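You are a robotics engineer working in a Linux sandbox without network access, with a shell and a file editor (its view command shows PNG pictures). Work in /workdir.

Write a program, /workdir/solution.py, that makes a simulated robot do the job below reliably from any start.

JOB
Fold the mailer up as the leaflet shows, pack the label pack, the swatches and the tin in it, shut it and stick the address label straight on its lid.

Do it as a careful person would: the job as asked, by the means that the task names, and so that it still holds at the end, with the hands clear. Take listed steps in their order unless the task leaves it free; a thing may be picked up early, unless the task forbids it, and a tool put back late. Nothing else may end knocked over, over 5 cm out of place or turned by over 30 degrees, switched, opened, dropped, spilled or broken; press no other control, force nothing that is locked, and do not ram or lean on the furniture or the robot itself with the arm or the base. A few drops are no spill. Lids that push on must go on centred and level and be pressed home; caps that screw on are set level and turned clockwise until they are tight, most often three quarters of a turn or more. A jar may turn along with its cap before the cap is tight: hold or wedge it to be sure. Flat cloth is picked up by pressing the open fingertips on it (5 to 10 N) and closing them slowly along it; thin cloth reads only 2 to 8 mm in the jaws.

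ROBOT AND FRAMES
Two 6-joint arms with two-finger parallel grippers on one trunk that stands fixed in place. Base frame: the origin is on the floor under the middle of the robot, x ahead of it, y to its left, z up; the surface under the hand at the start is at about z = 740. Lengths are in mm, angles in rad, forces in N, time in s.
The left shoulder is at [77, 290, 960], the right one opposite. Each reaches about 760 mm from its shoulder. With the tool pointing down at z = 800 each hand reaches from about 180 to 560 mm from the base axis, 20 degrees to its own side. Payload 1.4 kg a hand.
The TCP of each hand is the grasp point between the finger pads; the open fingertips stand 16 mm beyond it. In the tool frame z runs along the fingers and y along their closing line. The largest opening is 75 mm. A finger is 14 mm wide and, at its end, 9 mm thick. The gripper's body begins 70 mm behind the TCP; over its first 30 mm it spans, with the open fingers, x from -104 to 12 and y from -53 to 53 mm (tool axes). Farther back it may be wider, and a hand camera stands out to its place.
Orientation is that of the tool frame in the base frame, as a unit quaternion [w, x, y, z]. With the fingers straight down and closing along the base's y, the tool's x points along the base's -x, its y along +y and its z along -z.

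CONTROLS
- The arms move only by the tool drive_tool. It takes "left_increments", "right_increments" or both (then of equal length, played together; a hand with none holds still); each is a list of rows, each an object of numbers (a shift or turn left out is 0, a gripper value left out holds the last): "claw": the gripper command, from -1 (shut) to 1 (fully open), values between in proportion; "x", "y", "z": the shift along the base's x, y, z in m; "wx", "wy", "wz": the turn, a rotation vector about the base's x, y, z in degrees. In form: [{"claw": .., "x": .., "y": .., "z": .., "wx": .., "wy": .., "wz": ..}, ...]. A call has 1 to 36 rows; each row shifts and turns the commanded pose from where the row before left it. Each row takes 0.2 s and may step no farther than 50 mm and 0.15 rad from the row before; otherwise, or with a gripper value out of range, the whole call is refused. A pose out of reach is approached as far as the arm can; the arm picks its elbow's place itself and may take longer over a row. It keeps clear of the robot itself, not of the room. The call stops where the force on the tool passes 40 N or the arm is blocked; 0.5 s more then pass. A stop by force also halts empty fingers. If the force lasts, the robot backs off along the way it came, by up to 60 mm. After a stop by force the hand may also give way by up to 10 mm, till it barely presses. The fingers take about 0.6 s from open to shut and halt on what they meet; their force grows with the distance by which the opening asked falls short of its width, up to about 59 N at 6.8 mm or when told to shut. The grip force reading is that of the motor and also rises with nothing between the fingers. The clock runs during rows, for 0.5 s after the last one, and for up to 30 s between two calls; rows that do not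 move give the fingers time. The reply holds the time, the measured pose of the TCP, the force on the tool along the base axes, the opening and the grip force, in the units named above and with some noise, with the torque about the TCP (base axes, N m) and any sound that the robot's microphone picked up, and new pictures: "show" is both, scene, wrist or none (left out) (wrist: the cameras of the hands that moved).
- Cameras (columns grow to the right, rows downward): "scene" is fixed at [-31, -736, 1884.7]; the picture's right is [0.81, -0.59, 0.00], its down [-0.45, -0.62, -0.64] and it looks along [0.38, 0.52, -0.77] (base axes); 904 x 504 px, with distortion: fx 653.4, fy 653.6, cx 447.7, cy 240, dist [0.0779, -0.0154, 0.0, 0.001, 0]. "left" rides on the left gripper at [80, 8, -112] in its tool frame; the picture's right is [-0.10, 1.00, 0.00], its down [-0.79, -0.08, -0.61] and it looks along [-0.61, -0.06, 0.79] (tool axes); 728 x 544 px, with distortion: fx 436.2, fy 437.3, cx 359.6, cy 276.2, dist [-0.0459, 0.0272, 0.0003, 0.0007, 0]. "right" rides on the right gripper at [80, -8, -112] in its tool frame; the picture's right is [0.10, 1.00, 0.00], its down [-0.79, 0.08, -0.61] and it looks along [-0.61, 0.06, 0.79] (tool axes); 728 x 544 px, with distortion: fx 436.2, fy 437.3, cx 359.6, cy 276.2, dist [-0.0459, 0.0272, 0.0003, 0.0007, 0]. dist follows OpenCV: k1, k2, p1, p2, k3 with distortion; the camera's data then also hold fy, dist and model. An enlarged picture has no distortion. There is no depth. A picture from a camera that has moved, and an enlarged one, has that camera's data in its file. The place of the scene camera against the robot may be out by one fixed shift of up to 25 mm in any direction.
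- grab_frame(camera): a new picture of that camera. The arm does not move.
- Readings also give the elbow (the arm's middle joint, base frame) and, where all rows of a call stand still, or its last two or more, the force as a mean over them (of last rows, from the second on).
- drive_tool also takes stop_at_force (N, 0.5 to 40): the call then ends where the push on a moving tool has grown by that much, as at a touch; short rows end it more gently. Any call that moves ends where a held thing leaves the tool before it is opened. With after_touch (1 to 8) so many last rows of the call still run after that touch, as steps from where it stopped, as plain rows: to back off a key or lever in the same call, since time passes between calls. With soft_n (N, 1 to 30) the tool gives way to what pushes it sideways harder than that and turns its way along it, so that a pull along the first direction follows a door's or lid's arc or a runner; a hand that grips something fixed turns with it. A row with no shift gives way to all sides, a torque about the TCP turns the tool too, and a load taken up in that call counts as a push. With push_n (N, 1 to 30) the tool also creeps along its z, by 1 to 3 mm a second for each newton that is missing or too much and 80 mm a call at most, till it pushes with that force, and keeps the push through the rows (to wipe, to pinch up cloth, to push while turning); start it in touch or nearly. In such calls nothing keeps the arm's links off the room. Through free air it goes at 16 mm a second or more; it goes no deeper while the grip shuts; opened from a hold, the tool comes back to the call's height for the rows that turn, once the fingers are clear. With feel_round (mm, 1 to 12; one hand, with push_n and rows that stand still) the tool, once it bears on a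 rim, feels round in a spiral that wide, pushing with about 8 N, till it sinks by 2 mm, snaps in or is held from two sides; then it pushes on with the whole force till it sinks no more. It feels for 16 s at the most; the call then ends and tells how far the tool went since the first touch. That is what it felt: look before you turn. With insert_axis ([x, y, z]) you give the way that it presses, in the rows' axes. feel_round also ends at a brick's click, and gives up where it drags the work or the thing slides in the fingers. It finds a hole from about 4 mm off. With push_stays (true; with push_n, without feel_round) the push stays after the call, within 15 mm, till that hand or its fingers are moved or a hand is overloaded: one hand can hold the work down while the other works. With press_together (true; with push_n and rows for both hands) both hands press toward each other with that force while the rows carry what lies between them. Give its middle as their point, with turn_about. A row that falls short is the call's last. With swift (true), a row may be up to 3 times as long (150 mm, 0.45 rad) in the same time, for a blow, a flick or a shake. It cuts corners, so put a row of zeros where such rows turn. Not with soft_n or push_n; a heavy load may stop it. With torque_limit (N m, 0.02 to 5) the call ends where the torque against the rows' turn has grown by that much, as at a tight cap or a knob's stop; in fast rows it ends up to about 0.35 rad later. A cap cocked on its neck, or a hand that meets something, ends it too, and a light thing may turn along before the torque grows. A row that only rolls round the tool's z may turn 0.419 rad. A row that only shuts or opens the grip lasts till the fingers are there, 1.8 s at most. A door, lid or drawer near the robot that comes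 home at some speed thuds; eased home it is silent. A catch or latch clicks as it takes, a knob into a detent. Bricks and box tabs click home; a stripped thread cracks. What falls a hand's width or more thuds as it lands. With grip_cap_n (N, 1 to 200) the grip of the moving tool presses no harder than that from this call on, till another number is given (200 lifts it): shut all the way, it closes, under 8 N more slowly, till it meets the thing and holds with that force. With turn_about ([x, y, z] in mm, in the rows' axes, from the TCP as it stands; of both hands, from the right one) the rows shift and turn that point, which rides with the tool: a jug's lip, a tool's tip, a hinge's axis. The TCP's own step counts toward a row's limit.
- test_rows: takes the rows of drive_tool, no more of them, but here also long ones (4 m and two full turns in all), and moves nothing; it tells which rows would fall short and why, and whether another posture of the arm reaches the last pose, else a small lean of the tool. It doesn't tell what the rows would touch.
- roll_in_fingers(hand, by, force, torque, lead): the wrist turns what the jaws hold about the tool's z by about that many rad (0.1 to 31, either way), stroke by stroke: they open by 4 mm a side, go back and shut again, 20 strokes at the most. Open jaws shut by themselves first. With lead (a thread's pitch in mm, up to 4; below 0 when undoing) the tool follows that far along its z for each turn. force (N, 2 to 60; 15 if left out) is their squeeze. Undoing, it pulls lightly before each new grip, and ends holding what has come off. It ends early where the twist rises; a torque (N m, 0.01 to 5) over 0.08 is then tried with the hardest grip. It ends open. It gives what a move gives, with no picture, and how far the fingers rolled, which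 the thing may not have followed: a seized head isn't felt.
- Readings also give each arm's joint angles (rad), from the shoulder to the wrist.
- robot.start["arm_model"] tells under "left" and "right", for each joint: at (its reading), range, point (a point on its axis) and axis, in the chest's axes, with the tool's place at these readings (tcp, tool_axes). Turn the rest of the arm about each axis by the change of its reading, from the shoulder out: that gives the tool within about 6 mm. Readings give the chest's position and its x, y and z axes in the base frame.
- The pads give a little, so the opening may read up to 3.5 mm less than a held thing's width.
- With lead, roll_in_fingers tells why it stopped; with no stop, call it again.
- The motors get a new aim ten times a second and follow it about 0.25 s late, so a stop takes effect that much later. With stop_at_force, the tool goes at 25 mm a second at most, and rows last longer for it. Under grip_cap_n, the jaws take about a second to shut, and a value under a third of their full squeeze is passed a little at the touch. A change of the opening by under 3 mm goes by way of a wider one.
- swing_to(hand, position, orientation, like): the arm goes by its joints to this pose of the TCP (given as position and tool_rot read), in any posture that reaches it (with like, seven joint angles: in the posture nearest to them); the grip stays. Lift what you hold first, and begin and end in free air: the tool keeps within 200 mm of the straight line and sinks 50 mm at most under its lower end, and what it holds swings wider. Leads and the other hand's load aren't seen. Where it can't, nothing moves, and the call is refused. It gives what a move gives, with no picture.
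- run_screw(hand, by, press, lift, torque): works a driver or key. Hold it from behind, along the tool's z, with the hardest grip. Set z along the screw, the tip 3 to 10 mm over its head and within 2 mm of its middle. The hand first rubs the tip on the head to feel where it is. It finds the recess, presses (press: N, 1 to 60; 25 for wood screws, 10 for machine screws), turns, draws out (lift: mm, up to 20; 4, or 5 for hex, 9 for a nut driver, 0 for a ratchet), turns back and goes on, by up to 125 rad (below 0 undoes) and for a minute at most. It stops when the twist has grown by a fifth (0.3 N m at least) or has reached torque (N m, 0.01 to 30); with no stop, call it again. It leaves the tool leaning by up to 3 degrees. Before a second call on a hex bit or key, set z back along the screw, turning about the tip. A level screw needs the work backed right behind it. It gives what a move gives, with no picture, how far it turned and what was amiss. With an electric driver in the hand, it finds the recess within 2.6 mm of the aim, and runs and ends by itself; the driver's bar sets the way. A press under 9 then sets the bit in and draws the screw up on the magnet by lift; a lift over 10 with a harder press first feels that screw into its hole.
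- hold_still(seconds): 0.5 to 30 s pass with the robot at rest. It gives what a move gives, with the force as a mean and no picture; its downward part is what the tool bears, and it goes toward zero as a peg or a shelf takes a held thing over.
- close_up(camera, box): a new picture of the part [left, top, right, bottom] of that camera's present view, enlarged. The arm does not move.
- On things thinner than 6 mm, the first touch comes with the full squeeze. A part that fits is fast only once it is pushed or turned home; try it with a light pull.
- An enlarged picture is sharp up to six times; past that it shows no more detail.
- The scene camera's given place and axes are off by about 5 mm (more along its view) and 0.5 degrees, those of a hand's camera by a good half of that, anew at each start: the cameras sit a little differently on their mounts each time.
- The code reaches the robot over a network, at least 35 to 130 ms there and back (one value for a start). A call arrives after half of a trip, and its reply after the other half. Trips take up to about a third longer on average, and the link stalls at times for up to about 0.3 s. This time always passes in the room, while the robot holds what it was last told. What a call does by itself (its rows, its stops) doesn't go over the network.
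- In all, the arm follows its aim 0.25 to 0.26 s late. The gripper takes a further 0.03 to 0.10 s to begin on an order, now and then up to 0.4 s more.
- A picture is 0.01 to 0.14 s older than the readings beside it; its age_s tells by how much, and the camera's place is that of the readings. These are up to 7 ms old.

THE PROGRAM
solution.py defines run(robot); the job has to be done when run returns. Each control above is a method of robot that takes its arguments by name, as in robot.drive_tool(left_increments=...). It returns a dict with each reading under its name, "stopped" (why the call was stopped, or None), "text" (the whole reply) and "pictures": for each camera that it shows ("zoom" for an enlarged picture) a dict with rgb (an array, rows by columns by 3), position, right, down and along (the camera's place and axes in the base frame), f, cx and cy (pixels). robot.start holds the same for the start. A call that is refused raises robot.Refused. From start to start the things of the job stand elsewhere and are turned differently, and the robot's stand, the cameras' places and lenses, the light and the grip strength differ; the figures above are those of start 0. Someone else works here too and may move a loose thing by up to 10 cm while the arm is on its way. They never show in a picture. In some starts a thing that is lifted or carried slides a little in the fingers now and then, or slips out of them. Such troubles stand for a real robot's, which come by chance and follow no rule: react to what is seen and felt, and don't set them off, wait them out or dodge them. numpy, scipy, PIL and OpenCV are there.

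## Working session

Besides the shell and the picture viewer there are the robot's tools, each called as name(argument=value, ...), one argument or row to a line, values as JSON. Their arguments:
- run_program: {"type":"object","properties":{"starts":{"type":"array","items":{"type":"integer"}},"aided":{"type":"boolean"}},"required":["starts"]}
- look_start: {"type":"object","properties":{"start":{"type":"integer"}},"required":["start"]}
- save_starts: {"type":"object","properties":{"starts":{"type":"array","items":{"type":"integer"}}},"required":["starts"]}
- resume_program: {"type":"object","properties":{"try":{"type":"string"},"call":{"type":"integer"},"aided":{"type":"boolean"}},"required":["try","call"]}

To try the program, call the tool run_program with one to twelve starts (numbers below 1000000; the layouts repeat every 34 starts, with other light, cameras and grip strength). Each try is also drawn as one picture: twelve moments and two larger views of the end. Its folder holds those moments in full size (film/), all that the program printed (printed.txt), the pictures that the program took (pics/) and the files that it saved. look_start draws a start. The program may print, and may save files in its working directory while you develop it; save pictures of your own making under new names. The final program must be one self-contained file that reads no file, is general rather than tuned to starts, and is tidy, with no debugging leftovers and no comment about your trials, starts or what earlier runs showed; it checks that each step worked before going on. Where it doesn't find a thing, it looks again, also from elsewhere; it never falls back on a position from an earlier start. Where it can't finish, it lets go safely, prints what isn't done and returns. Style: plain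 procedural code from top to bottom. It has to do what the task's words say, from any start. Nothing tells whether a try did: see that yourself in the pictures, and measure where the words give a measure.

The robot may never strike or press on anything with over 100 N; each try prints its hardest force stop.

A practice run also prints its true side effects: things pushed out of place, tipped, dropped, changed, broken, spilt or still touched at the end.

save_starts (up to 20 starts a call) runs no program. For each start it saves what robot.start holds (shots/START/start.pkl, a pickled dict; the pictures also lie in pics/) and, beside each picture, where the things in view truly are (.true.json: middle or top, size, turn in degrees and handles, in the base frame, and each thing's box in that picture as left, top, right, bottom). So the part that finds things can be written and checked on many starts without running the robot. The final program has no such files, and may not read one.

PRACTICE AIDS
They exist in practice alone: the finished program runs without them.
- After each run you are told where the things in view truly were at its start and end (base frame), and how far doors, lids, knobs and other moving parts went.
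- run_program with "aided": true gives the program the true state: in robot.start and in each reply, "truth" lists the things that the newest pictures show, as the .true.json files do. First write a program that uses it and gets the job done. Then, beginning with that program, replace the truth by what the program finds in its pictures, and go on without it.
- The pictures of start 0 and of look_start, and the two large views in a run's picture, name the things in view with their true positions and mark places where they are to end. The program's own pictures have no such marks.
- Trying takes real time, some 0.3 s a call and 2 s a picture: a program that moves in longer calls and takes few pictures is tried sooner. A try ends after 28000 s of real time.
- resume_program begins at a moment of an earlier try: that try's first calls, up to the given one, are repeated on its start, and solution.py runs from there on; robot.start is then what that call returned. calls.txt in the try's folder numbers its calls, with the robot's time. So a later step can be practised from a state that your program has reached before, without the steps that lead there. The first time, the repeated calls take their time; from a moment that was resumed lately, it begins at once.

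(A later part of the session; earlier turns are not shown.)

run_program(
  starts=[215,232,233,234,235,236,237,238,239,240,241,242],
)

```text
start 215: the program ran to its end; ended at 1261 s after 695 calls; force stops 0; side effects: none; picture: runs/106_start215/film.png
truly, at the start (base frame, mm): mailer middle [441.0, -57.0, 741.0], turned -83.0 degrees; label pack middle [423.0, 314.0, 748.0], turned 87.0 degrees; mailer inside top [445.0, -57.0, 743.0], turned -83.0 degrees; swatches middle [578.0, 320.0, 748.0], turned -114.0 degrees; tin middle [422.0, -369.0, 748.0], turned 1.0 degrees; address label middle [692.0, -259.0, 815.0], turned -72.0 degrees; mailer left front ear middle [338.0, 53.0, 741.0], turned to -0.0 degrees (shut 90.0, open 0.0); mailer left inner wall middle [418.0, 140.0, 741.0], turned to 0.0 degrees (shut 90.0, open 0.0); mailer left wall top middle [422.0, 106.0, 741.0], turned to 0.0 degrees (shut 90.0, open 0.0); mailer left outer wall middle [426.0, 72.0, 741.0], turned to -0.0 degrees (shut 90.0, open 0.0); mailer front wall middle [352.0, -68.0, 741.0], turned to -0.0 degrees (shut 90.0, open 0.0); mailer right front ear middle [367.0, -188.0, 741.0], turned to -0.0 degrees (shut 90.0, open 0.0); mailer right outer wall middle [457.0, -186.0, 741.0], turned to -0.0 degrees (shut 90.0, open 0.0); mailer right wall top middle [461.0, -221.0, 741.0], turned to 0.0 degrees (shut 90.0, open 0.0); mailer left back ear middle [515.0, 74.0, 741.0], turned to 0.0 degrees (shut 90.0, open 0.0); mailer right inner wall middle [465.0, -255.0, 741.0], turned to 0.0 degrees (shut 90.0, open 0.0)
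truly, at the end (base frame, mm): mailer middle [426.0, -20.0, 741.0], turned -75.0 degrees; address label middle [437.0, -41.0, 804.0], turned -76.0 degrees; mailer right wall top middle [450.0, -112.0, 805.0], turned to 76.8 degrees (shut 90.0, open 0.0); mailer right front ear middle [418.0, -120.0, 772.0], turned to 89.5 degrees (shut 90.0, open 0.0); mailer left wall top middle [402.0, 72.0, 805.0], turned to 78.3 degrees (shut 90.0, open 0.0); mailer right outer wall middle [451.0, -115.0, 773.0], turned to 89.7 degrees (shut 90.0, open 0.0); mailer right inner wall middle [450.0, -109.0, 775.0], turned to 103.4 degrees (shut 90.0, open 0.0); mailer left outer wall middle [401.0, 75.0, 773.0], turned to 89.7 degrees (shut 90.0, open 0.0); mailer left inner wall middle [403.0, 69.0, 775.0], turned to 101.7 degrees (shut 90.0, open 0.0); mailer front wall middle [369.0, -35.0, 773.0], turned to 89.0 degrees (shut 90.0, open 0.0); mailer tuck flap middle [374.0, -33.0, 772.0], turned to 82.8 degrees (shut 90.0, open 0.0); mailer lid middle [432.0, -18.0, 802.0], turned to 96.2 degrees (shut 90.0, open 0.0); mailer back wall middle [485.0, -4.0, 773.0], turned to 86.1 degrees (shut 90.0, open 0.0); label feeder middle [721.0, -249.0, 777.0], turned -72.0 degrees
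truly, parts that move: mailer left front ear turns from 90 (shut) to 0 (open) degrees: -0 at the start, -62 to 170.9 on the way, 89.5 at the end; mailer left inner wall turns from 90 (shut) to 0 (open) degrees: 0 at the start, -0.3 to 128.2 on the way, 101.7 at the end; mailer left wall top turns from 90 (shut) to 0 (open) degrees: 0 at the start, -0.9 to 83.3 on the way, 78.3 at the end; mailer left outer wall turns from 90 (shut) to 0 (open) degrees: -0 at the start, -0.6 to 90.5 on the way, 89.7 at the end; mailer front wall turns from 90 (shut) to 0 (open) degrees: -0 at the start, -0 to 156.5 on the way, 89 at the end; mailer right front ear turns from 90 (shut) to 0 (open) degrees: -0 at the start, -57.2 to 168.6 on the way, 89.5 at the end; mailer right outer wall turns from 90 (shut) to 0 (open) degrees: -0 at the start, -0.2 to 90.5 on the way, 89.7 at the end; mailer right wall top turns from 90 (shut) to 0 (open) degrees: 0 at the start, -0.1 to 83 on the way, 76.8 at the end
The mailer is folded, packed, shut and labelled.

start 232: the program ran to its end; ended at 1263 s after 675 calls; force stops 0; side effects: none; picture: runs/106_start232/film.png
truly, at the start (base frame, mm): mailer middle [401.0, -89.0, 741.0], turned 121.0 degrees; label pack middle [575.0, 260.0, 748.0], turned -134.0 degrees; mailer inside top [398.0, -91.0, 743.0], turned 121.0 degrees; swatches middle [338.0, 278.0, 748.0], turned -13.0 degrees; tin middle [315.0, -385.0, 748.0], turned -139.0 degrees; address label middle [605.0, -352.0, 815.0], turned -97.0 degrees; mailer back wall middle [323.0, -135.0, 741.0], turned to -0.0 degrees (shut 90.0, open 0.0); mailer left back ear middle [387.0, -239.0, 741.0], turned to 0.0 degrees (shut 90.0, open 0.0); mailer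 right inner wall middle [299.0, 82.0, 741.0], turned to 0.0 degrees (shut 90.0, open 0.0); mailer lid middle [247.0, -181.0, 741.0], turned to -0.0 degrees (shut 90.0, open 0.0); mailer left lid wing middle [303.0, -276.0, 741.0], turned to 0.0 degrees (shut 90.0, open 0.0); mailer right wall top middle [316.0, 53.0, 741.0], turned to 0.0 degrees (shut 90.0, open 0.0); mailer left outer wall middle [468.0, -200.0, 741.0], turned to -0.0 degrees (shut 90.0, open 0.0); mailer right outer wall middle [334.0, 23.0, 741.0], turned to -0.0 degrees (shut 90.0, open 0.0); mailer left wall top middle [486.0, -230.0, 741.0], turned to 0.0 degrees (shut 90.0, open 0.0); mailer right back ear middle [262.0, -31.0, 741.0], turned to 0.0 degrees (shut 90.0, open 0.0)
truly, at the end (base frame, mm): mailer middle [438.0, -12.0, 741.0], turned -76.0 degrees; address label middle [446.0, -32.0, 804.0], turned -76.0 degrees; mailer right wall top middle [462.0, -104.0, 805.0], turned to 77.8 degrees (shut 90.0, open 0.0); mailer right front ear middle [430.0, -112.0, 772.0], turned to 89.5 degrees (shut 90.0, open 0.0); mailer left wall top middle [414.0, 80.0, 805.0], turned to 78.8 degrees (shut 90.0, open 0.0); mailer right outer wall middle [462.0, -107.0, 773.0], turned to 89.7 degrees (shut 90.0, open 0.0); mailer right inner wall middle [461.0, -101.0, 775.0], turned to 102.4 degrees (shut 90.0, open 0.0); mailer left outer wall middle [413.0, 84.0, 773.0], turned to 89.7 degrees (shut 90.0, open 0.0); mailer left inner wall middle [415.0, 77.0, 775.0], turned to 101.1 degrees (shut 90.0, open 0.0); mailer front wall middle [381.0, -27.0, 773.0], turned to 89.5 degrees (shut 90.0, open 0.0); mailer tuck flap middle [384.0, -26.0, 772.0], turned to 86.2 degrees (shut 90.0, open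 0.0); mailer lid middle [440.0, -11.0, 802.0], turned to 93.2 degrees (shut 90.0, open 0.0); label feeder middle [635.0, -356.0, 777.0], turned -97.0 degrees; mailer back wall middle [496.0, 3.0, 773.0], turned to 89.1 degrees (shut 90.0, open 0.0); leaflet middle [758.0, 281.0, 873.0], turned -87.0 degrees
truly, parts that move: mailer back wall turns from 90 (shut) to 0 (open) degrees: -0 at the start, -0.1 to 92.3 on the way, 89.1 at the end; mailer left back ear turns from 90 (shut) to 0 (open) degrees: 0 at the start, 0 to 172 on the way, 89.5 at the end; mailer right inner wall turns from 90 (shut) to 0 (open) degrees: 0 at the start, 0 to 134.3 on the way, 102.4 at the end; mailer lid turns from 90 (shut) to 0 (open) degrees: -0 at the start, -10.1 to 96.9 on the way, 93.2 at the end; mailer left lid wing turns from 90 (shut) to 0 (open) degrees: 0 at the start, -1.5 to 89.2 on the way, 88.4 at the end; mailer right wall top turns from 90 (shut) to 0 (open) degrees: 0 at the start, -0.9 to 82.4 on the way, 77.8 at the end; mailer left outer wall turns from 90 (shut) to 0 (open) degrees: -0 at the start, -0.1 to 90.5 on the way, 89.7 at the end; mailer right outer wall turns from 90 (shut) to 0 (open) degrees: -0 at the start, -0.2 to 90.5 on the way, 89.7 at the end
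The mailer is folded, packed, shut and labelled.

start 233: the program ran to its end; ended at 1267 s after 675 calls; force stops 0; side effects: none; picture: runs/106_start233/film.png
truly, at the start (base frame, mm): mailer middle [390.0, 92.0, 741.0], turned -132.0 degrees; label pack middle [445.0, 369.0, 748.0], turned -32.0 degrees; mailer inside top [393.0, 89.0, 743.0], turned -132.0 degrees; swatches middle [338.0, 490.0, 748.0], turned -89.0 degrees; tin middle [340.0, -369.0, 748.0], turned 153.0 degrees; address label middle [494.0, -330.0, 815.0], turned -83.0 degrees; mailer front wall middle [323.0, 153.0, 741.0], turned to 0.0 degrees (shut 90.0, open 0.0); mailer right inner wall middle [256.0, -55.0, 741.0], turned to 0.0 degrees (shut 90.0, open 0.0); mailer right back ear middle [374.0, -58.0, 741.0], turned to 0.0 degrees (shut 90.0, open 0.0); mailer right wall top middle [279.0, -30.0, 741.0], turned to -0.0 degrees (shut 90.0, open 0.0); mailer left front ear middle [406.0, 242.0, 741.0], turned to -0.0 degrees (shut 90.0, open 0.0); mailer right outer wall middle [303.0, -4.0, 741.0], turned to -0.0 degrees (shut 90.0, open 0.0); mailer left outer wall middle [478.0, 188.0, 741.0], turned to -0.0 degrees (shut 90.0, open 0.0); mailer right lid wing middle [449.0, -111.0, 741.0], turned to 0.0 degrees (shut 90.0, open 0.0); mailer left wall top middle [501.0, 214.0, 741.0], turned to 0.0 degrees (shut 90.0, open 0.0); mailer right front ear middle [243.0, 62.0, 741.0], turned to -0.0 degrees (shut 90.0, open 0.0)
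truly, at the end (base frame, mm): mailer middle [430.0, -8.0, 741.0], turned -79.0 degrees; address label middle [445.0, -30.0, 804.0], turned -79.0 degrees; mailer left wall top middle [412.0, 85.0, 805.0], turned to 76.9 degrees (shut 90.0, open 0.0); mailer right wall top middle [448.0, -102.0, 805.0], turned to 76.1 degrees (shut 90.0, open 0.0); label feeder middle [525.0, -327.0, 777.0], turned -83.0 degrees; mailer left outer wall middle [411.0, 88.0, 773.0], turned to 89.7 degrees (shut 90.0, open 0.0); mailer right front ear middle [415.0, -108.0, 772.0], turned to 89.5 degrees (shut 90.0, open 0.0); mailer left inner wall middle [413.0, 82.0, 775.0], turned to 102.8 degrees (shut 90.0, open 0.0); mailer left back ear middle [448.0, 92.0, 775.0], turned to 89.7 degrees (shut 90.0, open 0.0); mailer right outer wall middle [448.0, -105.0, 773.0], turned to 89.7 degrees (shut 90.0, open 0.0); mailer right inner wall middle [447.0, -99.0, 775.0], turned to 103.8 degrees (shut 90.0, open 0.0); mailer front wall middle [372.0, -20.0, 773.0], turned to 89.8 degrees (shut 90.0, open 0.0); mailer tuck flap middle [385.0, -17.0, 772.0], turned to 92.9 degrees (shut 90.0, open 0.0); mailer lid middle [439.0, -7.0, 802.0], turned to 98.8 degrees (shut 90.0, open 0.0); mailer back wall middle [491.0, 3.0, 773.0], turned to 83.2 degrees (shut 90.0, open 0.0)
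truly, parts that move: mailer front wall turns from 90 (shut) to 0 (open) degrees: 0 at the start, 0 to 156.5 on the way, 89.8 at the end; mailer right inner wall turns from 90 (shut) to 0 (open) degrees: 0 at the start, 0 to 138.6 on the way, 103.8 at the end; mailer right back ear turns from 90 (shut) to 0 (open) degrees: 0 at the start, 0 to 172 on the way, 89.5 at the end; mailer right wall top turns from 90 (shut) to 0 (open) degrees: -0 at the start, -0.2 to 82.8 on the way, 76.1 at the end; mailer left front ear turns from 90 (shut) to 0 (open) degrees: -0 at the start, -58 to 172 on the way, 89.5 at the end; mailer right outer wall turns from 90 (shut) to 0 (open) degrees: -0 at the start, -0.2 to 90.5 on the way, 89.7 at the end; mailer left outer wall turns from 90 (shut) to 0 (open) degrees: -0 at the start, -4.5 to 90.4 on the way, 89.7 at the end; mailer right lid wing turns from 90 (shut) to 0 (open) degrees: 0 at the start, -4.5 to 90.2 on the way, 88.2 at the end
The mailer is folded, packed, shut and labelled.

start 234: the program ran to its end; ended at 1269 s after 701 calls; force stops 0; side effects: none; picture: runs/106_start234/film.png
truly, at the start (base frame, mm): mailer middle [466.0, -32.0, 741.0], turned 9.0 degrees; label pack middle [253.0, 518.0, 748.0], turned 10.0 degrees; mailer inside top [465.0, -28.0, 743.0], turned 9.0 degrees; swatches middle [242.0, 392.0, 748.0], turned -77.0 degrees; tin middle [322.0, -301.0, 748.0], turned 101.0 degrees; address label middle [476.0, -290.0, 815.0], turned -90.0 degrees; mailer left lid wing middle [330.0, 130.0, 741.0], turned to 0.0 degrees (shut 90.0, open 0.0); mailer tuck flap middle [427.0, 230.0, 741.0], turned to -0.0 degrees (shut 90.0, open 0.0); mailer lid middle [439.0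, 146.0, 741.0], turned to -0.0 degrees (shut 90.0, open 0.0); mailer left inner wall middle [269.0, -61.0, 741.0], turned to 0.0 degrees (shut 90.0, open 0.0); mailer left back ear middle [333.0, 38.0, 741.0], turned to 0.0 degrees (shut 90.0, open 0.0); mailer left wall top middle [303.0, -56.0, 741.0], turned to 0.0 degrees (shut 90.0, open 0.0); mailer left outer wall middle [337.0, -51.0, 741.0], turned to -0.0 degrees (shut 90.0, open 0.0); mailer back wall middle [453.0, 58.0, 741.0], turned to -0.0 degrees (shut 90.0, open 0.0); mailer left front ear middle [359.0, -138.0, 741.0], turned to -0.0 degrees (shut 90.0, open 0.0); mailer right lid wing middle [548.0, 163.0, 741.0], turned to 0.0 degrees (shut 90.0, open 0.0)
truly, at the end (base frame, mm): mailer middle [428.0, -10.0, 741.0], turned -75.0 degrees; address label middle [435.0, -33.0, 804.0], turned -76.0 degrees; label feeder middle [506.0, -290.0, 777.0], turned -90.0 degrees; mailer right wall top middle [452.0, -102.0, 805.0], turned to 76.7 degrees (shut 90.0, open 0.0); mailer left wall top middle [404.0, 82.0, 805.0], turned to 78.1 degrees (shut 90.0, open 0.0); mailer right outer wall middle [453.0, -105.0, 773.0], turned to 89.8 degrees (shut 90.0, open 0.0); mailer left outer wall middle [403.0, 85.0, 773.0], turned to 89.7 degrees (shut 90.0, open 0.0); mailer right inner wall middle [451.0, -99.0, 775.0], turned to 103.5 degrees (shut 90.0, open 0.0); mailer left inner wall middle [405.0, 79.0, 775.0], turned to 101.6 degrees (shut 90.0, open 0.0); mailer front wall middle [371.0, -25.0, 773.0], turned to 89.6 degrees (shut 90.0, open 0.0); mailer tuck flap middle [374.0, -24.0, 772.0], turned to 86.7 degrees (shut 90.0, open 0.0); mailer lid middle [430.0, -10.0, 802.0], turned to 92.8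 degrees (shut 90.0, open 0.0); mailer back wall middle [485.0, 5.0, 773.0], turned to 89.5 degrees (shut 90.0, open 0.0)
truly, parts that move: mailer left lid wing turns from 90 (shut) to 0 (open) degrees: 0 at the start, -0.1 to 89.6 on the way, 88.6 at the end; mailer tuck flap turns from 90 (shut) to 0 (open) degrees: -0 at the start, -0 to 156.8 on the way, 86.7 at the end; mailer lid turns from 90 (shut) to 0 (open) degrees: -0 at the start, -10.6 to 98.4 on the way, 92.8 at the end; mailer left inner wall turns from 90 (shut) to 0 (open) degrees: 0 at the start, 0 to 127.1 on the way, 101.6 at the end; mailer left back ear turns from 90 (shut) to 0 (open) degrees: 0 at the start, 0 to 172 on the way, 89.5 at the end; mailer left wall top turns from 90 (shut) to 0 (open) degrees: 0 at the start, -0.4 to 82.3 on the way, 78.1 at the end; mailer left outer wall turns from 90 (shut) to 0 (open) degrees: -0 at the start, -0.2 to 90.4 on the way, 89.7 at the end; mailer back wall turns from 90 (shut) to 0 (open) degrees: -0 at the start, -0.1 to 92.3 on the way, 89.5 at the end
The mailer is folded, packed, shut and labelled.

start 235: the program ran to its end; ended at 1258 s after 658 calls; force stops 0; side effects: none; picture: runs/106_start235/film.png
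truly, at the start (base frame, mm): mailer middle [447.0, 16.0, 741.0], turned -113.0 degrees; label pack middle [413.0, 368.0, 748.0], turned 78.0 degrees; mailer inside top [451.0, 15.0, 743.0], turned -113.0 degrees; swatches middle [533.0, 317.0, 748.0], turned 51.0 degrees; tin middle [403.0, -300.0, 748.0], turned 110.0 degrees; address label middle [679.0, -287.0, 815.0], turned -74.0 degrees; mailer right front ear middle [317.0, -60.0, 741.0], turned to -0.0 degrees (shut 90.0, open 0.0); mailer right wall top middle [382.0, -135.0, 741.0], turned to 0.0 degrees (shut 90.0, open 0.0); mailer right inner wall middle [368.0, -167.0, 741.0], turned to 0.0 degrees (shut 90.0, open 0.0); mailer right outer wall middle [396.0, -103.0, 741.0], turned to -0.0 degrees (shut 90.0, open 0.0); mailer left front ear middle [414.0, 163.0, 741.0], turned to -0.0 degrees (shut 90.0, open 0.0); mailer front wall middle [364.0, 52.0, 741.0], turned to 0.0 degrees (shut 90.0, open 0.0); mailer right back ear middle [481.0, -131.0, 741.0], turned to 0.0 degrees (shut 90.0, open 0.0); mailer left outer wall middle [499.0, 135.0, 741.0], turned to -0.0 degrees (shut 90.0, open 0.0); mailer left wall top middle [513.0, 167.0, 741.0], turned to 0.0 degrees (shut 90.0, open 0.0); mailer left inner wall middle [526.0, 199.0, 741.0], turned to 0.0 degrees (shut 90.0, open 0.0)
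truly, at the end (base frame, mm): mailer middle [408.0, -26.0, 741.0], turned -76.0 degrees; address label middle [414.0, -42.0, 804.0], turned -76.0 degrees; mailer right wall top middle [430.0, -119.0, 805.0], turned to 77.4 degrees (shut 90.0, open 0.0); mailer left wall top middle [386.0, 66.0, 805.0], turned to 77.8 degrees (shut 90.0, open 0.0); mailer right outer wall middle [431.0, -122.0, 773.0], turned to 89.7 degrees (shut 90.0, open 0.0); mailer right inner wall middle [430.0, -115.0, 775.0], turned to 102.8 degrees (shut 90.0, open 0.0); mailer left outer wall middle [385.0, 70.0, 773.0], turned to 89.7 degrees (shut 90.0, open 0.0); mailer left inner wall middle [386.0, 63.0, 775.0], turned to 101.7 degrees (shut 90.0, open 0.0); mailer front wall middle [350.0, -40.0, 773.0], turned to 88.1 degrees (shut 90.0, open 0.0); mailer tuck flap middle [356.0, -39.0, 772.0], turned to 88.7 degrees (shut 90.0, open 0.0); mailer lid middle [411.0, -25.0, 802.0], turned to 93.2 degrees (shut 90.0, open 0.0); mailer back wall middle [466.0, -12.0, 773.0], turned to 89.1 degrees (shut 90.0, open 0.0); label feeder middle [708.0, -279.0, 777.0], turned -74.0 degrees; leaflet middle [740.0, 389.0, 873.0], turned -98.0 degrees
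truly, parts that move: mailer right front ear turns from 90 (shut) to 0 (open) degrees: -0 at the start, -61.5 to 171.2 on the way, 89.5 at the end; mailer right wall top turns from 90 (shut) to 0 (open) degrees: 0 at the start, -0.1 to 83.3 on the way, 77.4 at the end; mailer right inner wall turns from 90 (shut) to 0 (open) degrees: 0 at the start, 0 to 136.6 on the way, 102.8 at the end; mailer right outer wall turns from 90 (shut) to 0 (open) degrees: -0 at the start, -0.4 to 90.5 on the way, 89.7 at the end; mailer left front ear turns from 90 (shut) to 0 (open) degrees: -0 at the start, -55.3 to 171.9 on the way, 89.5 at the end; mailer front wall turns from 90 (shut) to 0 (open) degrees: 0 at the start, 0 to 156 on the way, 88.1 at the end; mailer right back ear turns from 90 (shut) to 0 (open) degrees: 0 at the start, 0 to 171.5 on the way, 89.5 at the end; mailer left outer wall turns from 90 (shut) to 0 (open) degrees: -0 at the start, -0.2 to 90.5 on the way, 89.7 at the end
The mailer is folded, packed, shut and labelled.

start 236: the program ran to its end; ended at 119 s after 67 calls; force stops 0; side effects: none; picture: runs/106_start236/film.png
truly, at the start (base frame, mm): mailer middle [471.0, -3.0, 741.0], turned -116.0 degrees; label pack middle [599.0, 311.0, 748.0], turned 73.0 degrees; mailer inside top [475.0, -5.0, 743.0], turned -116.0 degrees; swatches middle [462.0, 362.0, 748.0], turned -115.0 degrees; tin middle [414.0, -322.0, 748.0], turned 153.0 degrees; address label middle [604.0, -420.0, 815.0], turned -79.0 degrees; mailer right front ear middle [338.0, -72.0, 741.0], turned to -0.0 degrees (shut 90.0, open 0.0); mailer right inner wall middle [383.0, -182.0, 741.0], turned to 0.0 degrees (shut 90.0, open 0.0); mailer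 right wall top middle [399.0, -151.0, 741.0], turned to 0.0 degrees (shut 90.0, open 0.0); mailer right outer wall middle [414.0, -120.0, 741.0], turned to -0.0 degrees (shut 90.0, open 0.0); mailer front wall middle [391.0, 37.0, 741.0], turned to 0.0 degrees (shut 90.0, open 0.0); mailer left front ear middle [445.0, 145.0, 741.0], turned to -0.0 degrees (shut 90.0, open 0.0); mailer right back ear middle [498.0, -151.0, 741.0], turned to 0.0 degrees (shut 90.0, open 0.0); mailer left outer wall middle [529.0, 114.0, 741.0], turned to -0.0 degrees (shut 90.0, open 0.0); mailer left wall top middle [544.0, 145.0, 741.0], turned to 0.0 degrees (shut 90.0, open 0.0); mailer back wall middle [553.0, -43.0, 741.0], turned to -0.0 degrees (shut 90.0, open 0.0)
truly, at the end (base frame, mm): mailer middle [471.0, -3.0, 741.0], turned -116.0 degrees; label pack middle [591.0, 312.0, 748.0], turned 73.0 degrees; mailer inside top [475.0, -5.0, 743.0], turned -116.0 degrees; swatches middle [462.0, 362.0, 748.0], turned -115.0 degrees; address label middle [604.0, -420.0, 815.0], turned -79.0 degrees; mailer left inner wall middle [560.0, 176.0, 741.0], turned to 0.0 degrees (shut 90.0, open 0.0); mailer left wall top middle [544.0, 145.0, 741.0], turned to 0.0 degrees (shut 90.0, open 0.0); mailer left outer wall middle [529.0, 114.0, 741.0], turned to -0.0 degrees (shut 90.0, open 0.0); mailer left front ear middle [445.0, 145.0, 741.0], turned to -0.0 degrees (shut 90.0, open 0.0); mailer left back ear middle [605.0, 66.0, 741.0], turned to 0.0 degrees (shut 90.0, open 0.0); mailer right inner wall middle [383.0, -182.0, 741.0], turned to 0.0 degrees (shut 90.0, open 0.0); mailer right wall top middle [399.0, -151.0, 741.0], turned to 0.0 degrees (shut 90.0, open 0.0);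 mailer left lid wing middle [682.0, 16.0, 741.0], turned to 0.0 degrees (shut 90.0, open 0.0); mailer front wall middle [391.0, 37.0, 741.0], turned to 0.0 degrees (shut 90.0, open 0.0); leaflet middle [834.0, 331.0, 873.0], turned -86.0 degrees; mailer right outer wall middle [414.0, -120.0, 741.0], turned to -0.0 degrees (shut 90.0, open 0.0)
truly, parts that move: mailer right front ear turns from 90 (shut) to 0 (open) degrees: -0 at the start, -0 to -0 on the way, -0 at the end; mailer right inner wall turns from 90 (shut) to 0 (open) degrees: 0 at the start, 0 to 0 on the way, 0 at the end; mailer right wall top turns from 90 (shut) to 0 (open) degrees: 0 at the start, 0 to 0 on the way, 0 at the end; mailer right outer wall turns from 90 (shut) to 0 (open) degrees: -0 at the start, -0 to -0 on the way, -0 at the end; mailer front wall turns from 90 (shut) to 0 (open) degrees: 0 at the start, 0 to 0 on the way, 0 at the end; mailer left front ear turns from 90 (shut) to 0 (open) degrees: -0 at the start, -0 to -0 on the way, -0 at the end; mailer right back ear turns from 90 (shut) to 0 (open) degrees: 0 at the start, 0 to 0 on the way, 0 at the end; mailer left outer wall turns from 90 (shut) to 0 (open) degrees: -0 at the start, -0 to -0 on the way, -0 at the end
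Trouble: the left hand cannot reach [612. 271. 860.].
Giving up: the left hand cannot reach [587. 225. 823.]. Not done: fold the mailer, pack it, shut it, stick the address label on.

start 237: the program ran to its end; ended at 1491 s after 779 calls; force stops 1, the hardest at 40 N; side effects: none; picture: runs/106_start237/film.png
truly, at the start (base frame, mm): mailer middle [515.0, -77.0, 741.0], turned 156.0 degrees; label pack middle [358.0, 139.0, 748.0], turned -5.0 degrees; mailer inside top [514.0, -80.0, 743.0], turned 156.0 degrees; swatches middle [410.0, 262.0, 748.0], turned 118.0 degrees; tin middle [281.0, -281.0, 748.0], turned -92.0 degrees; address label middle [552.0, -441.0, 815.0], turned -97.0 degrees; mailer right lid wing middle [340.0, -195.0, 741.0], turned to 0.0 degrees (shut 90.0, open 0.0); mailer lid middle [441.0, -240.0, 741.0], turned to -0.0 degrees (shut 90.0, open 0.0); mailer right back ear middle [368.0, -108.0, 741.0], turned to 0.0 degrees (shut 90.0, open 0.0); mailer tuck flap middle [406.0, -318.0, 741.0], turned to -0.0 degrees (shut 90.0, open 0.0); mailer right inner wall middle [334.0, 5.0, 741.0], turned to 0.0 degrees (shut 90.0, open 0.0); mailer back wall middle [478.0, -159.0, 741.0], turned to -0.0 degrees (shut 90.0, open 0.0); mailer right wall top middle [365.0, -9.0, 741.0], turned to 0.0 degrees (shut 90.0, open 0.0); mailer right outer wall middle [397.0, -23.0, 741.0], turned to -0.0 degrees (shut 90.0, open 0.0); mailer right front ear middle [441.0, 54.0, 741.0], turned to -0.0 degrees (shut 90.0, open 0.0); mailer left lid wing middle [542.0, -286.0, 741.0], turned to 0.0 degrees (shut 90.0, open 0.0)
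truly, at the end (base frame, mm): mailer middle [322.0, -68.0, 741.0], turned -79.0 degrees; address label middle [326.0, -88.0, 812.0], turned -79.0 degrees; mailer right wall top middle [339.0, -162.0, 805.0], turned to 78.9 degrees (shut 90.0, open 0.0); mailer right lid wing middle [339.0, -154.0, 787.0], turned to 88.9 degrees (shut 90.0, open 0.0); mailer right outer wall middle [340.0, -165.0, 773.0], turned to 89.6 degrees (shut 90.0, open 0.0); mailer right front ear middle [307.0, -168.0, 772.0], turned to 89.5 degrees (shut 90.0, open 0.0); mailer right inner wall middle [339.0, -158.0, 775.0], turned to 100.3 degrees (shut 90.0, open 0.0); mailer lid middle [326.0, -67.0, 810.0], turned to 86.2 degrees (shut 90.0, open 0.0); mailer tuck flap middle [268.0, -78.0, 788.0], turned to 92.2 degrees (shut 90.0, open 0.0); mailer front wall middle [263.0, -79.0, 773.0], turned to 88.7 degrees (shut 90.0, open 0.0); mailer back wall middle [381.0, -57.0, 773.0], turned to 88.0 degrees (shut 90.0, open 0.0); mailer left wall top middle [304.0, 25.0, 805.0], turned to 77.3 degrees (shut 90.0, open 0.0); mailer left outer wall middle [304.0, 29.0, 773.0], turned to 89.7 degrees (shut 90.0, open 0.0); mailer left lid wing middle [307.0, 18.0, 787.0], turned to 88.9 degrees (shut 90.0, open 0.0); mailer left inner wall middle [305.0, 22.0, 775.0], turned to 101.9 degrees (shut 90.0, open 0.0); mailer left front ear middle [271.0, 19.0, 772.0], turned to 89.5 degrees (shut 90.0, open 0.0)
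truly, parts that move: mailer right lid wing turns from 90 (shut) to 0 (open) degrees: 0 at the start, -2.6 to 89.4 on the way, 88.9 at the end; mailer lid turns from 90 (shut) to 0 (open) degrees: -0 at the start, -8.7 to 91 on the way, 86.2 at the end; mailer right back ear turns from 90 (shut) to 0 (open) degrees: 0 at the start, 0 to 172 on the way, 89.5 at the end; mailer tuck flap turns from 90 (shut) to 0 (open) degrees: -0 at the start, -0 to 156.2 on the way, 92.2 at the end; mailer right inner wall turns from 90 (shut) to 0 (open) degrees: 0 at the start, -0.1 to 135.4 on the way, 100.3 at the end; mailer back wall turns from 90 (shut) to 0 (open) degrees: -0 at the start, -0.1 to 92.3 on the way, 88 at the end; mailer right wall top turns from 90 (shut) to 0 (open) degrees: 0 at the start, -1.1 to 83 on the way, 78.9 at the end; mailer right outer wall turns from 90 (shut) to 0 (open) degrees: -0 at the start, -0.2 to 90.5 on the way, 89.6 at the end
Trouble: the arm was stopped: stopped in row 1 (right hand): the force on the tool passed its limit at 40 N (the readings are from after the stop); the commanded pose is now the measured one.
Giving up: the lid is not all the way down. Not done: stick the address label on.

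start 238: the program ran to its end; ended at 1225 s after 660 calls; force stops 1, the hardest at 40 N; side effects: none; picture: runs/106_start238/film.png
truly, at the start (base frame, mm): mailer middle [450.0, 25.0, 741.0], turned 167.0 degrees; label pack middle [448.0, 242.0, 748.0], turned 98.0 degrees; mailer inside top [449.0, 21.0, 743.0], turned 167.0 degrees; swatches middle [414.0, 347.0, 748.0], turned -128.0 degrees; tin middle [408.0, -391.0, 748.0], turned 54.0 degrees; address label middle [615.0, -348.0, 815.0], turned -60.0 degrees; mailer right wall top middle [289.0, 61.0, 741.0], turned to -0.0 degrees (shut 90.0, open 0.0); mailer right outer wall middle [323.0, 53.0, 741.0], turned to -0.0 degrees (shut 90.0, open 0.0); mailer right front ear middle [352.0, 138.0, 741.0], turned to -0.0 degrees (shut 90.0, open 0.0); mailer right inner wall middle [256.0, 68.0, 741.0], turned to -0.0 degrees (shut 90.0, open 0.0); mailer right back ear middle [312.0, -36.0, 741.0], turned to 0.0 degrees (shut 90.0, open 0.0); mailer front wall middle [470.0, 113.0, 741.0], turned to 0.0 degrees (shut 90.0, open 0.0); mailer back wall middle [430.0, -64.0, 741.0], turned to -0.0 degrees (shut 90.0, open 0.0); mailer right lid wing middle [303.0, -127.0, 741.0], turned to 0.0 degrees (shut 90.0, open 0.0); mailer lid middle [411.0, -151.0, 741.0], turned to -0.0 degrees (shut 90.0, open 0.0); mailer left front ear middle [588.0, 85.0, 741.0], turned to -0.0 degrees (shut 90.0, open 0.0)
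truly, at the end (base frame, mm): mailer middle [422.0, -22.0, 741.0], turned -78.0 degrees; address label middle [428.0, -41.0, 804.0], turned -77.0 degrees; mailer right wall top middle [443.0, -115.0, 805.0], turned to 77.2 degrees (shut 90.0, open 0.0); mailer left wall top middle [402.0, 71.0, 805.0], turned to 78.6 degrees (shut 90.0, open 0.0); mailer right front ear middle [411.0, -122.0, 772.0], turned to 89.5 degrees (shut 90.0, open 0.0); mailer right outer wall middle [444.0, -118.0, 773.0], turned to 89.8 degrees (shut 90.0, open 0.0); mailer right inner wall middle [442.0, -112.0, 775.0], turned to 103.1 degrees (shut 90.0, open 0.0); mailer left outer wall middle [401.0, 74.0, 773.0], turned to 89.7 degrees (shut 90.0, open 0.0); mailer left inner wall middle [403.0, 67.0, 775.0], turned to 101.0 degrees (shut 90.0, open 0.0); mailer front wall middle [364.0, -35.0, 773.0], turned to 89.3 degrees (shut 90.0, open 0.0); mailer tuck flap middle [370.0, -34.0, 772.0], turned to 88.1 degrees (shut 90.0, open 0.0); mailer lid middle [425.0, -22.0, 802.0], turned to 93.7 degrees (shut 90.0, open 0.0); label feeder middle [641.0, -333.0, 777.0], turned -60.0 degrees; mailer back wall middle [481.0, -9.0, 773.0], turned to 88.6 degrees (shut 90.0, open 0.0)
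truly, parts that move: mailer right wall top turns from 90 (shut) to 0 (open) degrees: -0 at the start, -0 to 83.7 on the way, 77.2 at the end; mailer right outer wall turns from 90 (shut) to 0 (open) degrees: -0 at the start, -0.2 to 90.5 on the way, 89.8 at the end; mailer right front ear turns from 90 (shut) to 0 (open) degrees: -0 at the start, -63.1 to 172 on the way, 89.5 at the end; mailer right inner wall turns from 90 (shut) to 0 (open) degrees: -0 at the start, -0 to 134.6 on the way, 103.1 at the end; mailer right back ear turns from 90 (shut) to 0 (open) degrees: 0 at the start, 0 to 172 on the way, 89.5 at the end; mailer front wall turns from 90 (shut) to 0 (open) degrees: 0 at the start, 0 to 156.7 on the way, 89.3 at the end; mailer back wall turns from 90 (shut) to 0 (open) degrees: -0 at the start, -0.1 to 92.3 on the way, 88.6 at the end; mailer right lid wing turns from 90 (shut) to 0 (open) degrees: 0 at the start, -1.5 to 90.6 on the way, 87.9 at the end
The mailer is folded, packed, shut and labelled.

start 239: the program ran to its end; ended at 1225 s after 687 calls; force stops 0; side effects: none; picture: runs/106_start239/film.png
truly, at the start (base frame, mm): mailer middle [365.0, -107.0, 741.0], turned -114.0 degrees; label pack middle [576.0, 150.0, 748.0], turned 25.0 degrees; mailer inside top [369.0, -109.0, 743.0], turned -114.0 degrees; swatches middle [352.0, 240.0, 748.0], turned -102.0 degrees; tin middle [427.0, -458.0, 748.0], turned 49.0 degrees; address label middle [593.0, -404.0, 815.0], turned -112.0 degrees; mailer left front ear middle [334.0, 40.0, 741.0], turned to -0.0 degrees (shut 90.0, open 0.0); mailer front wall middle [283.0, -70.0, 741.0], turned to 0.0 degrees (shut 90.0, open 0.0); mailer right outer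 wall middle [312.0, -226.0, 741.0], turned to -0.0 degrees (shut 90.0, open 0.0); mailer right wall top middle [298.0, -257.0, 741.0], turned to 0.0 degrees (shut 90.0, open 0.0); mailer right inner wall middle [283.0, -289.0, 741.0], turned to 0.0 degrees (shut 90.0, open 0.0); mailer right back ear middle [397.0, -254.0, 741.0], turned to 0.0 degrees (shut 90.0, open 0.0); mailer left outer wall middle [419.0, 11.0, 741.0], turned to -0.0 degrees (shut 90.0, open 0.0); mailer right front ear middle [234.0, -181.0, 741.0], turned to -0.0 degrees (shut 90.0, open 0.0); mailer left wall top middle [433.0, 43.0, 741.0], turned to 0.0 degrees (shut 90.0, open 0.0); mailer left inner wall middle [447.0, 74.0, 741.0], turned to 0.0 degrees (shut 90.0, open 0.0)
truly, at the end (base frame, mm): mailer middle [431.0, -18.0, 741.0], turned -75.0 degrees; address label middle [444.0, -33.0, 804.0], turned -76.0 degrees; mailer right wall top middle [456.0, -110.0, 805.0], turned to 76.0 degrees (shut 90.0, open 0.0); mailer right front ear middle [424.0, -119.0, 772.0], turned to 89.5 degrees (shut 90.0, open 0.0); mailer left wall top middle [406.0, 73.0, 805.0], turned to 78.1 degrees (shut 90.0, open 0.0); mailer right outer wall middle [457.0, -113.0, 773.0], turned to 89.7 degrees (shut 90.0, open 0.0); mailer right inner wall middle [455.0, -107.0, 775.0], turned to 103.7 degrees (shut 90.0, open 0.0); mailer left outer wall middle [405.0, 77.0, 773.0], turned to 89.7 degrees (shut 90.0, open 0.0); mailer left inner wall middle [407.0, 70.0, 775.0], turned to 101.1 degrees (shut 90.0, open 0.0); mailer left back ear middle [441.0, 83.0, 775.0], turned to 89.9 degrees (shut 90.0, open 0.0); mailer left lid wing middle [417.0, 68.0, 778.0], turned to 89.1 degrees (shut 90.0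, open 0.0); mailer front wall middle [374.0, -34.0, 773.0], turned to 89.0 degrees (shut 90.0, open 0.0); mailer tuck flap middle [381.0, -32.0, 772.0], turned to 79.7 degrees (shut 90.0, open 0.0); mailer lid middle [440.0, -16.0, 802.0], turned to 99.1 degrees (shut 90.0, open 0.0); label feeder middle [621.0, -416.0, 777.0], turned -112.0 degrees; mailer back wall middle [492.0, -2.0, 773.0], turned to 83.2 degrees (shut 90.0, open 0.0)
truly, parts that move: mailer left front ear turns from 90 (shut) to 0 (open) degrees: -0 at the start, -59.6 to 172 on the way, 89.5 at the end; mailer front wall turns from 90 (shut) to 0 (open) degrees: 0 at the start, 0 to 156.9 on the way, 89 at the end; mailer right outer wall turns from 90 (shut) to 0 (open) degrees: -0 at the start, -0.1 to 90.5 on the way, 89.7 at the end; mailer right wall top turns from 90 (shut) to 0 (open) degrees: 0 at the start, 0 to 80.9 on the way, 76 at the end; mailer right inner wall turns from 90 (shut) to 0 (open) degrees: 0 at the start, -0.3 to 128.7 on the way, 103.7 at the end; mailer right back ear turns from 90 (shut) to 0 (open) degrees: 0 at the start, 0 to 172 on the way, 89.7 at the end; mailer left outer wall turns from 90 (shut) to 0 (open) degrees: -0 at the start, -0.2 to 90.4 on the way, 89.7 at the end; mailer right front ear turns from 90 (shut) to 0 (open) degrees: -0 at the start, -61.8 to 172 on the way, 89.5 at the end
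The mailer is folded, packed, shut and labelled.

start 240: the program ran to its end; ended at 1179 s after 641 calls; force stops 1, the hardest at 40 N; side effects: none; picture: runs/106_start240/film.png
truly, at the start (base frame, mm): mailer middle [387.0, -35.0, 741.0], turned -2.0 degrees; label pack middle [337.0, 428.0, 748.0], turned -141.0 degrees; mailer inside top [387.0, -31.0, 743.0], turned -2.0 degrees; swatches middle [264.0, 316.0, 748.0], turned -52.0 degrees; tin middle [347.0, -352.0, 748.0], turned -81.0 degrees; address label middle [499.0, -375.0, 815.0], turned -55.0 degrees; mailer front wall middle [383.0, -125.0, 741.0], turned to 0.0 degrees (shut 90.0, open 0.0); mailer left front ear middle [262.0, -119.0, 741.0], turned to -0.0 degrees (shut 90.0, open 0.0); mailer left lid wing middle [285.0, 150.0, 741.0], turned to 0.0 degrees (shut 90.0, open 0.0); mailer left back ear middle [270.0, 59.0, 741.0], turned to 0.0 degrees (shut 90.0, open 0.0); mailer lid middle [395.0, 144.0, 741.0], turned to -0.0 degrees (shut 90.0, open 0.0); mailer back wall middle [391.0, 56.0, 741.0], turned to -0.0 degrees (shut 90.0, open 0.0); mailer right front ear middle [504.0, -129.0, 741.0], turned to -0.0 degrees (shut 90.0, open 0.0); mailer left outer wall middle [257.0, -29.0, 741.0], turned to -0.0 degrees (shut 90.0, open 0.0); mailer tuck flap middle [398.0, 230.0, 741.0], turned to -0.0 degrees (shut 90.0, open 0.0); mailer left wall top middle [222.0, -28.0, 741.0], turned to -0.0 degrees (shut 90.0, open 0.0)
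truly, at the end (base frame, mm): mailer middle [423.0, -18.0, 741.0], turned -76.0 degrees; address label middle [429.0, -35.0, 804.0], turned -77.0 degrees; mailer right wall top middle [446.0, -111.0, 805.0], turned to 79.0 degrees (shut 90.0, open 0.0); mailer right front ear middle [414.0, -119.0, 772.0], turned to 89.5 degrees (shut 90.0, open 0.0); label feeder middle [524.0, -357.0, 777.0], turned -55.0 degrees; mailer left wall top middle [401.0, 74.0, 805.0], turned to 79.4 degrees (shut 90.0, open 0.0); mailer right outer wall middle [446.0, -114.0, 773.0], turned to 89.7 degrees (shut 90.0, open 0.0); mailer right inner wall middle [445.0, -108.0, 775.0], turned to 101.3 degrees (shut 90.0, open 0.0); mailer left outer wall middle [400.0, 77.0, 773.0], turned to 89.7 degrees (shut 90.0, open 0.0); mailer left inner wall middle [402.0, 71.0, 775.0], turned to 100.9 degrees (shut 90.0, open 0.0); mailer front wall middle [366.0, -32.0, 773.0], turned to 89.9 degrees (shut 90.0, open 0.0); mailer tuck flap middle [370.0, -31.0, 772.0], turned to 85.6 degrees (shut 90.0, open 0.0); mailer lid middle [426.0, -18.0, 802.0], turned to 93.7 degrees (shut 90.0, open 0.0); mailer back wall middle [481.0, -4.0, 773.0], turned to 88.6 degrees (shut 90.0, open 0.0); leaflet middle [690.0, 317.0, 873.0], turned -75.0 degrees
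truly, parts that move: mailer front wall turns from 90 (shut) to 0 (open) degrees: 0 at the start, 0 to 155.9 on the way, 89.9 at the end; mailer left front ear turns from 90 (shut) to 0 (open) degrees: -0 at the start, -61.1 to 172 on the way, 89.5 at the end; mailer left lid wing turns from 90 (shut) to 0 (open) degrees: 0 at the start, -1.9 to 89.1 on the way, 87.9 at the end; mailer left back ear turns from 90 (shut) to 0 (open) degrees: 0 at the start, 0 to 172 on the way, 89.5 at the end; mailer lid turns from 90 (shut) to 0 (open) degrees: -0 at the start, -10.9 to 98.4 on the way, 93.7 at the end; mailer back wall turns from 90 (shut) to 0 (open) degrees: -0 at the start, -0.1 to 92.3 on the way, 88.6 at the end; mailer right front ear turns from 90 (shut) to 0 (open) degrees: -0 at the start, -55.2 to 171.6 on the way, 89.5 at the end; mailer left outer wall turns from 90 (shut) to 0 (open) degrees: -0 at the start, -0.1 to 90.5 on the way, 89.7 at the end
The mailer is folded, packed, shut and labelled.

start 241: the program ran to its end; ended at 1345 s after 724 calls; force stops 0; side effects: none; picture: runs/106_start241/film.png
truly, at the start (base frame, mm): mailer middle [464.0, -72.0, 741.0], turned 20.0 degrees; label pack middle [337.0, 272.0, 748.0], turned -124.0 degrees; mailer inside top [463.0, -68.0, 743.0], turned 20.0 degrees; swatches middle [443.0, 329.0, 748.0], turned 134.0 degrees; tin middle [315.0, -261.0, 748.0], turned -34.0 degrees; address label middle [486.0, -432.0, 815.0], turned -78.0 degrees; mailer left wall top middle [309.0, -128.0, 741.0], turned to 0.0 degrees (shut 90.0, open 0.0); mailer left inner wall middle [277.0, -140.0, 741.0], turned to 0.0 degrees (shut 90.0, open 0.0); mailer left outer wall middle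 [342.0, -116.0, 741.0], turned to -0.0 degrees (shut 90.0, open 0.0); mailer left lid wing middle [299.0, 60.0, 741.0], turned to 0.0 degrees (shut 90.0, open 0.0); mailer lid middle [402.0, 97.0, 741.0], turned to -0.0 degrees (shut 90.0, open 0.0); mailer left front ear middle [381.0, -197.0, 741.0], turned to -0.0 degrees (shut 90.0, open 0.0); mailer left back ear middle [320.0, -29.0, 741.0], turned to 0.0 degrees (shut 90.0, open 0.0); mailer tuck flap middle [373.0, 177.0, 741.0], turned to -0.0 degrees (shut 90.0, open 0.0); mailer back wall middle [433.0, 13.0, 741.0], turned to -0.0 degrees (shut 90.0, open 0.0); mailer right lid wing middle [506.0, 135.0, 741.0], turned to 0.0 degrees (shut 90.0, open 0.0)
truly, at the end (base frame, mm): mailer middle [430.0, -20.0, 741.0], turned -76.0 degrees; address label middle [437.0, -39.0, 804.0], turned -77.0 degrees; mailer right wall top middle [453.0, -113.0, 805.0], turned to 77.0 degrees (shut 90.0, open 0.0); mailer right front ear middle [420.0, -120.0, 772.0], turned to 89.5 degrees (shut 90.0, open 0.0); mailer left wall top middle [408.0, 72.0, 805.0], turned to 77.1 degrees (shut 90.0, open 0.0); mailer right outer wall middle [453.0, -116.0, 773.0], turned to 89.8 degrees (shut 90.0, open 0.0); mailer right inner wall middle [452.0, -110.0, 775.0], turned to 103.2 degrees (shut 90.0, open 0.0); label feeder middle [516.0, -426.0, 777.0], turned -78.0 degrees; mailer left outer wall middle [407.0, 76.0, 773.0], turned to 89.7 degrees (shut 90.0, open 0.0); mailer left inner wall middle [409.0, 69.0, 775.0], turned to 102.1 degrees (shut 90.0, open 0.0); mailer front wall middle [373.0, -34.0, 773.0], turned to 89.4 degrees (shut 90.0, open 0.0); mailer tuck flap middle [378.0, -33.0, 772.0], turned to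 88.5 degrees (shut 90.0, open 0.0); mailer lid middle [433.0, -19.0, 802.0], turned to 93.7 degrees (shut 90.0, open 0.0); mailer back wall middle [489.0, -6.0, 773.0], turned to 88.5 degrees (shut 90.0, open 0.0); leaflet middle [746.0, 300.0, 873.0], turned -96.0 degrees
truly, parts that move: mailer left wall top turns from 90 (shut) to 0 (open) degrees: 0 at the start, 0 to 81.6 on the way, 77.1 at the end; mailer left inner wall turns from 90 (shut) to 0 (open) degrees: 0 at the start, 0 to 125.8 on the way, 102.1 at the end; mailer left outer wall turns from 90 (shut) to 0 (open) degrees: -0 at the start, -0.1 to 90.5 on the way, 89.7 at the end; mailer left lid wing turns from 90 (shut) to 0 (open) degrees: 0 at the start, -2.9 to 89.7 on the way, 89 at the end; mailer lid turns from 90 (shut) to 0 (open) degrees: -0 at the start, -9.8 to 97.4 on the way, 93.7 at the end; mailer left front ear turns from 90 (shut) to 0 (open) degrees: -0 at the start, -66.1 to 172 on the way, 89.5 at the end; mailer left back ear turns from 90 (shut) to 0 (open) degrees: 0 at the start, 0 to 172 on the way, 89.5 at the end; mailer tuck flap turns from 90 (shut) to 0 (open) degrees: -0 at the start, -0 to 156.1 on the way, 88.5 at the end
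The mailer is folded, packed, shut and labelled.

start 242: the program ran to its end; ended at 1244 s after 689 calls; force stops 1, the hardest at 40 N; side effects: none; picture: runs/106_start242/film.png
truly, at the start (base frame, mm): mailer middle [426.0, 74.0, 741.0], turned 145.0 degrees; label pack middle [492.0, 424.0, 748.0], turned -172.0 degrees; mailer inside top [424.0, 71.0, 743.0], turned 145.0 degrees; swatches middle [351.0, 368.0, 748.0], turned -142.0 degrees; tin middle [315.0, -333.0, 748.0], turned -29.0 degrees; address label middle [476.0, -306.0, 815.0], turned -66.0 degrees; mailer lid middle [323.0, -73.0, 741.0], turned to -0.0 degrees (shut 90.0, open 0.0); mailer right lid wing middle [232.0, -10.0, 741.0], turned to 0.0 degrees (shut 90.0, open 0.0); mailer tuck flap middle [274.0, -142.0, 741.0], turned to -0.0 degrees (shut 90.0, open 0.0); mailer right outer wall middle [320.0, 149.0, 741.0], turned to -0.0 degrees (shut 90.0, open 0.0); mailer right wall top middle [291.0, 169.0, 741.0], turned to -0.0 degrees (shut 90.0, open 0.0); mailer right inner wall middle [263.0, 189.0, 741.0], turned to 0.0 degrees (shut 90.0, open 0.0); mailer back wall middle [374.0, 0.0, 741.0], turned to -0.0 degrees (shut 90.0, open 0.0); mailer right back ear middle [276.0, 71.0, 741.0], turned to 0.0 degrees (shut 90.0, open 0.0); mailer right front ear middle [379.0, 217.0, 741.0], turned to -0.0 degrees (shut 90.0, open 0.0); mailer left lid wing middle [413.0, -137.0, 741.0], turned to 0.0 degrees (shut 90.0, open 0.0)
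truly, at the end (base frame, mm): mailer middle [438.0, -6.0, 741.0], turned -75.0 degrees; address label middle [450.0, -23.0, 804.0], turned -77.0 degrees; label feeder middle [503.0, -294.0, 777.0], turned -66.0 degrees; mailer left wall top middle [414.0, 86.0, 805.0], turned to 76.6 degrees (shut 90.0, open 0.0); mailer right front ear middle [427.0, -107.0, 775.0], turned to 90.0 degrees (shut 90.0, open 0.0); mailer right wall top middle [463.0, -98.0, 805.0], turned to 75.9 degrees (shut 90.0, open 0.0); mailer left outer wall middle [413.0, 89.0, 773.0], turned to 89.7 degrees (shut 90.0, open 0.0); mailer left front ear middle [379.0, 76.0, 775.0], turned to 89.9 degrees (shut 90.0, open 0.0); mailer left inner wall middle [415.0, 82.0, 775.0], turned to 103.0 degrees (shut 90.0, open 0.0); mailer left lid wing middle [425.0, 81.0, 779.0], turned to 88.6 degrees (shut 90.0, open 0.0); mailer left back ear middle [449.0, 95.0, 775.0], turned to 89.9 degrees (shut 90.0, open 0.0); mailer right outer wall middle [464.0, -101.0, 773.0], turned to 89.8 degrees (shut 90.0, open 0.0); mailer right inner wall middle [462.0, -95.0, 775.0], turned to 104.2 degrees (shut 90.0, open 0.0); mailer front wall middle [378.0, -22.0, 772.0], turned to 82.9 degrees (shut 90.0, open 0.0); mailer tuck flap middle [394.0, -18.0, 772.0], turned to 92.0 degrees (shut 90.0, open 0.0); mailer lid middle [447.0, -4.0, 802.0], turned to 99.0 degrees (shut 90.0, open 0.0)
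truly, parts that move: mailer lid turns from 90 (shut) to 0 (open) degrees: -0 at the start, -10.7 to 99 on the way, 99 at the end; mailer right lid wing turns from 90 (shut) to 0 (open) degrees: 0 at the start, -2.1 to 90 on the way, 88.1 at the end; mailer tuck flap turns from 90 (shut) to 0 (open) degrees: -0 at the start, -0.8 to 166.5 on the way, 92 at the end; mailer right outer wall turns from 90 (shut) to 0 (open) degrees: -0 at the start, -0.2 to 90.4 on the way, 89.8 at the end; mailer right wall top turns from 90 (shut) to 0 (open) degrees: -0 at the start, -0.1 to 82.1 on the way, 75.9 at the end; mailer right inner wall turns from 90 (shut) to 0 (open) degrees: 0 at the start, -0.1 to 139 on the way, 104.2 at the end; mailer back wall turns from 90 (shut) to 0 (open) degrees: -0 at the start, -0.1 to 92.3 on the way, 83.1 at the end; mailer right back ear turns from 90 (shut) to 0 (open) degrees: 0 at the start, 0 to 172 on the way, 89.6 at the end
The mailer is folded, packed, shut and labelled.
```

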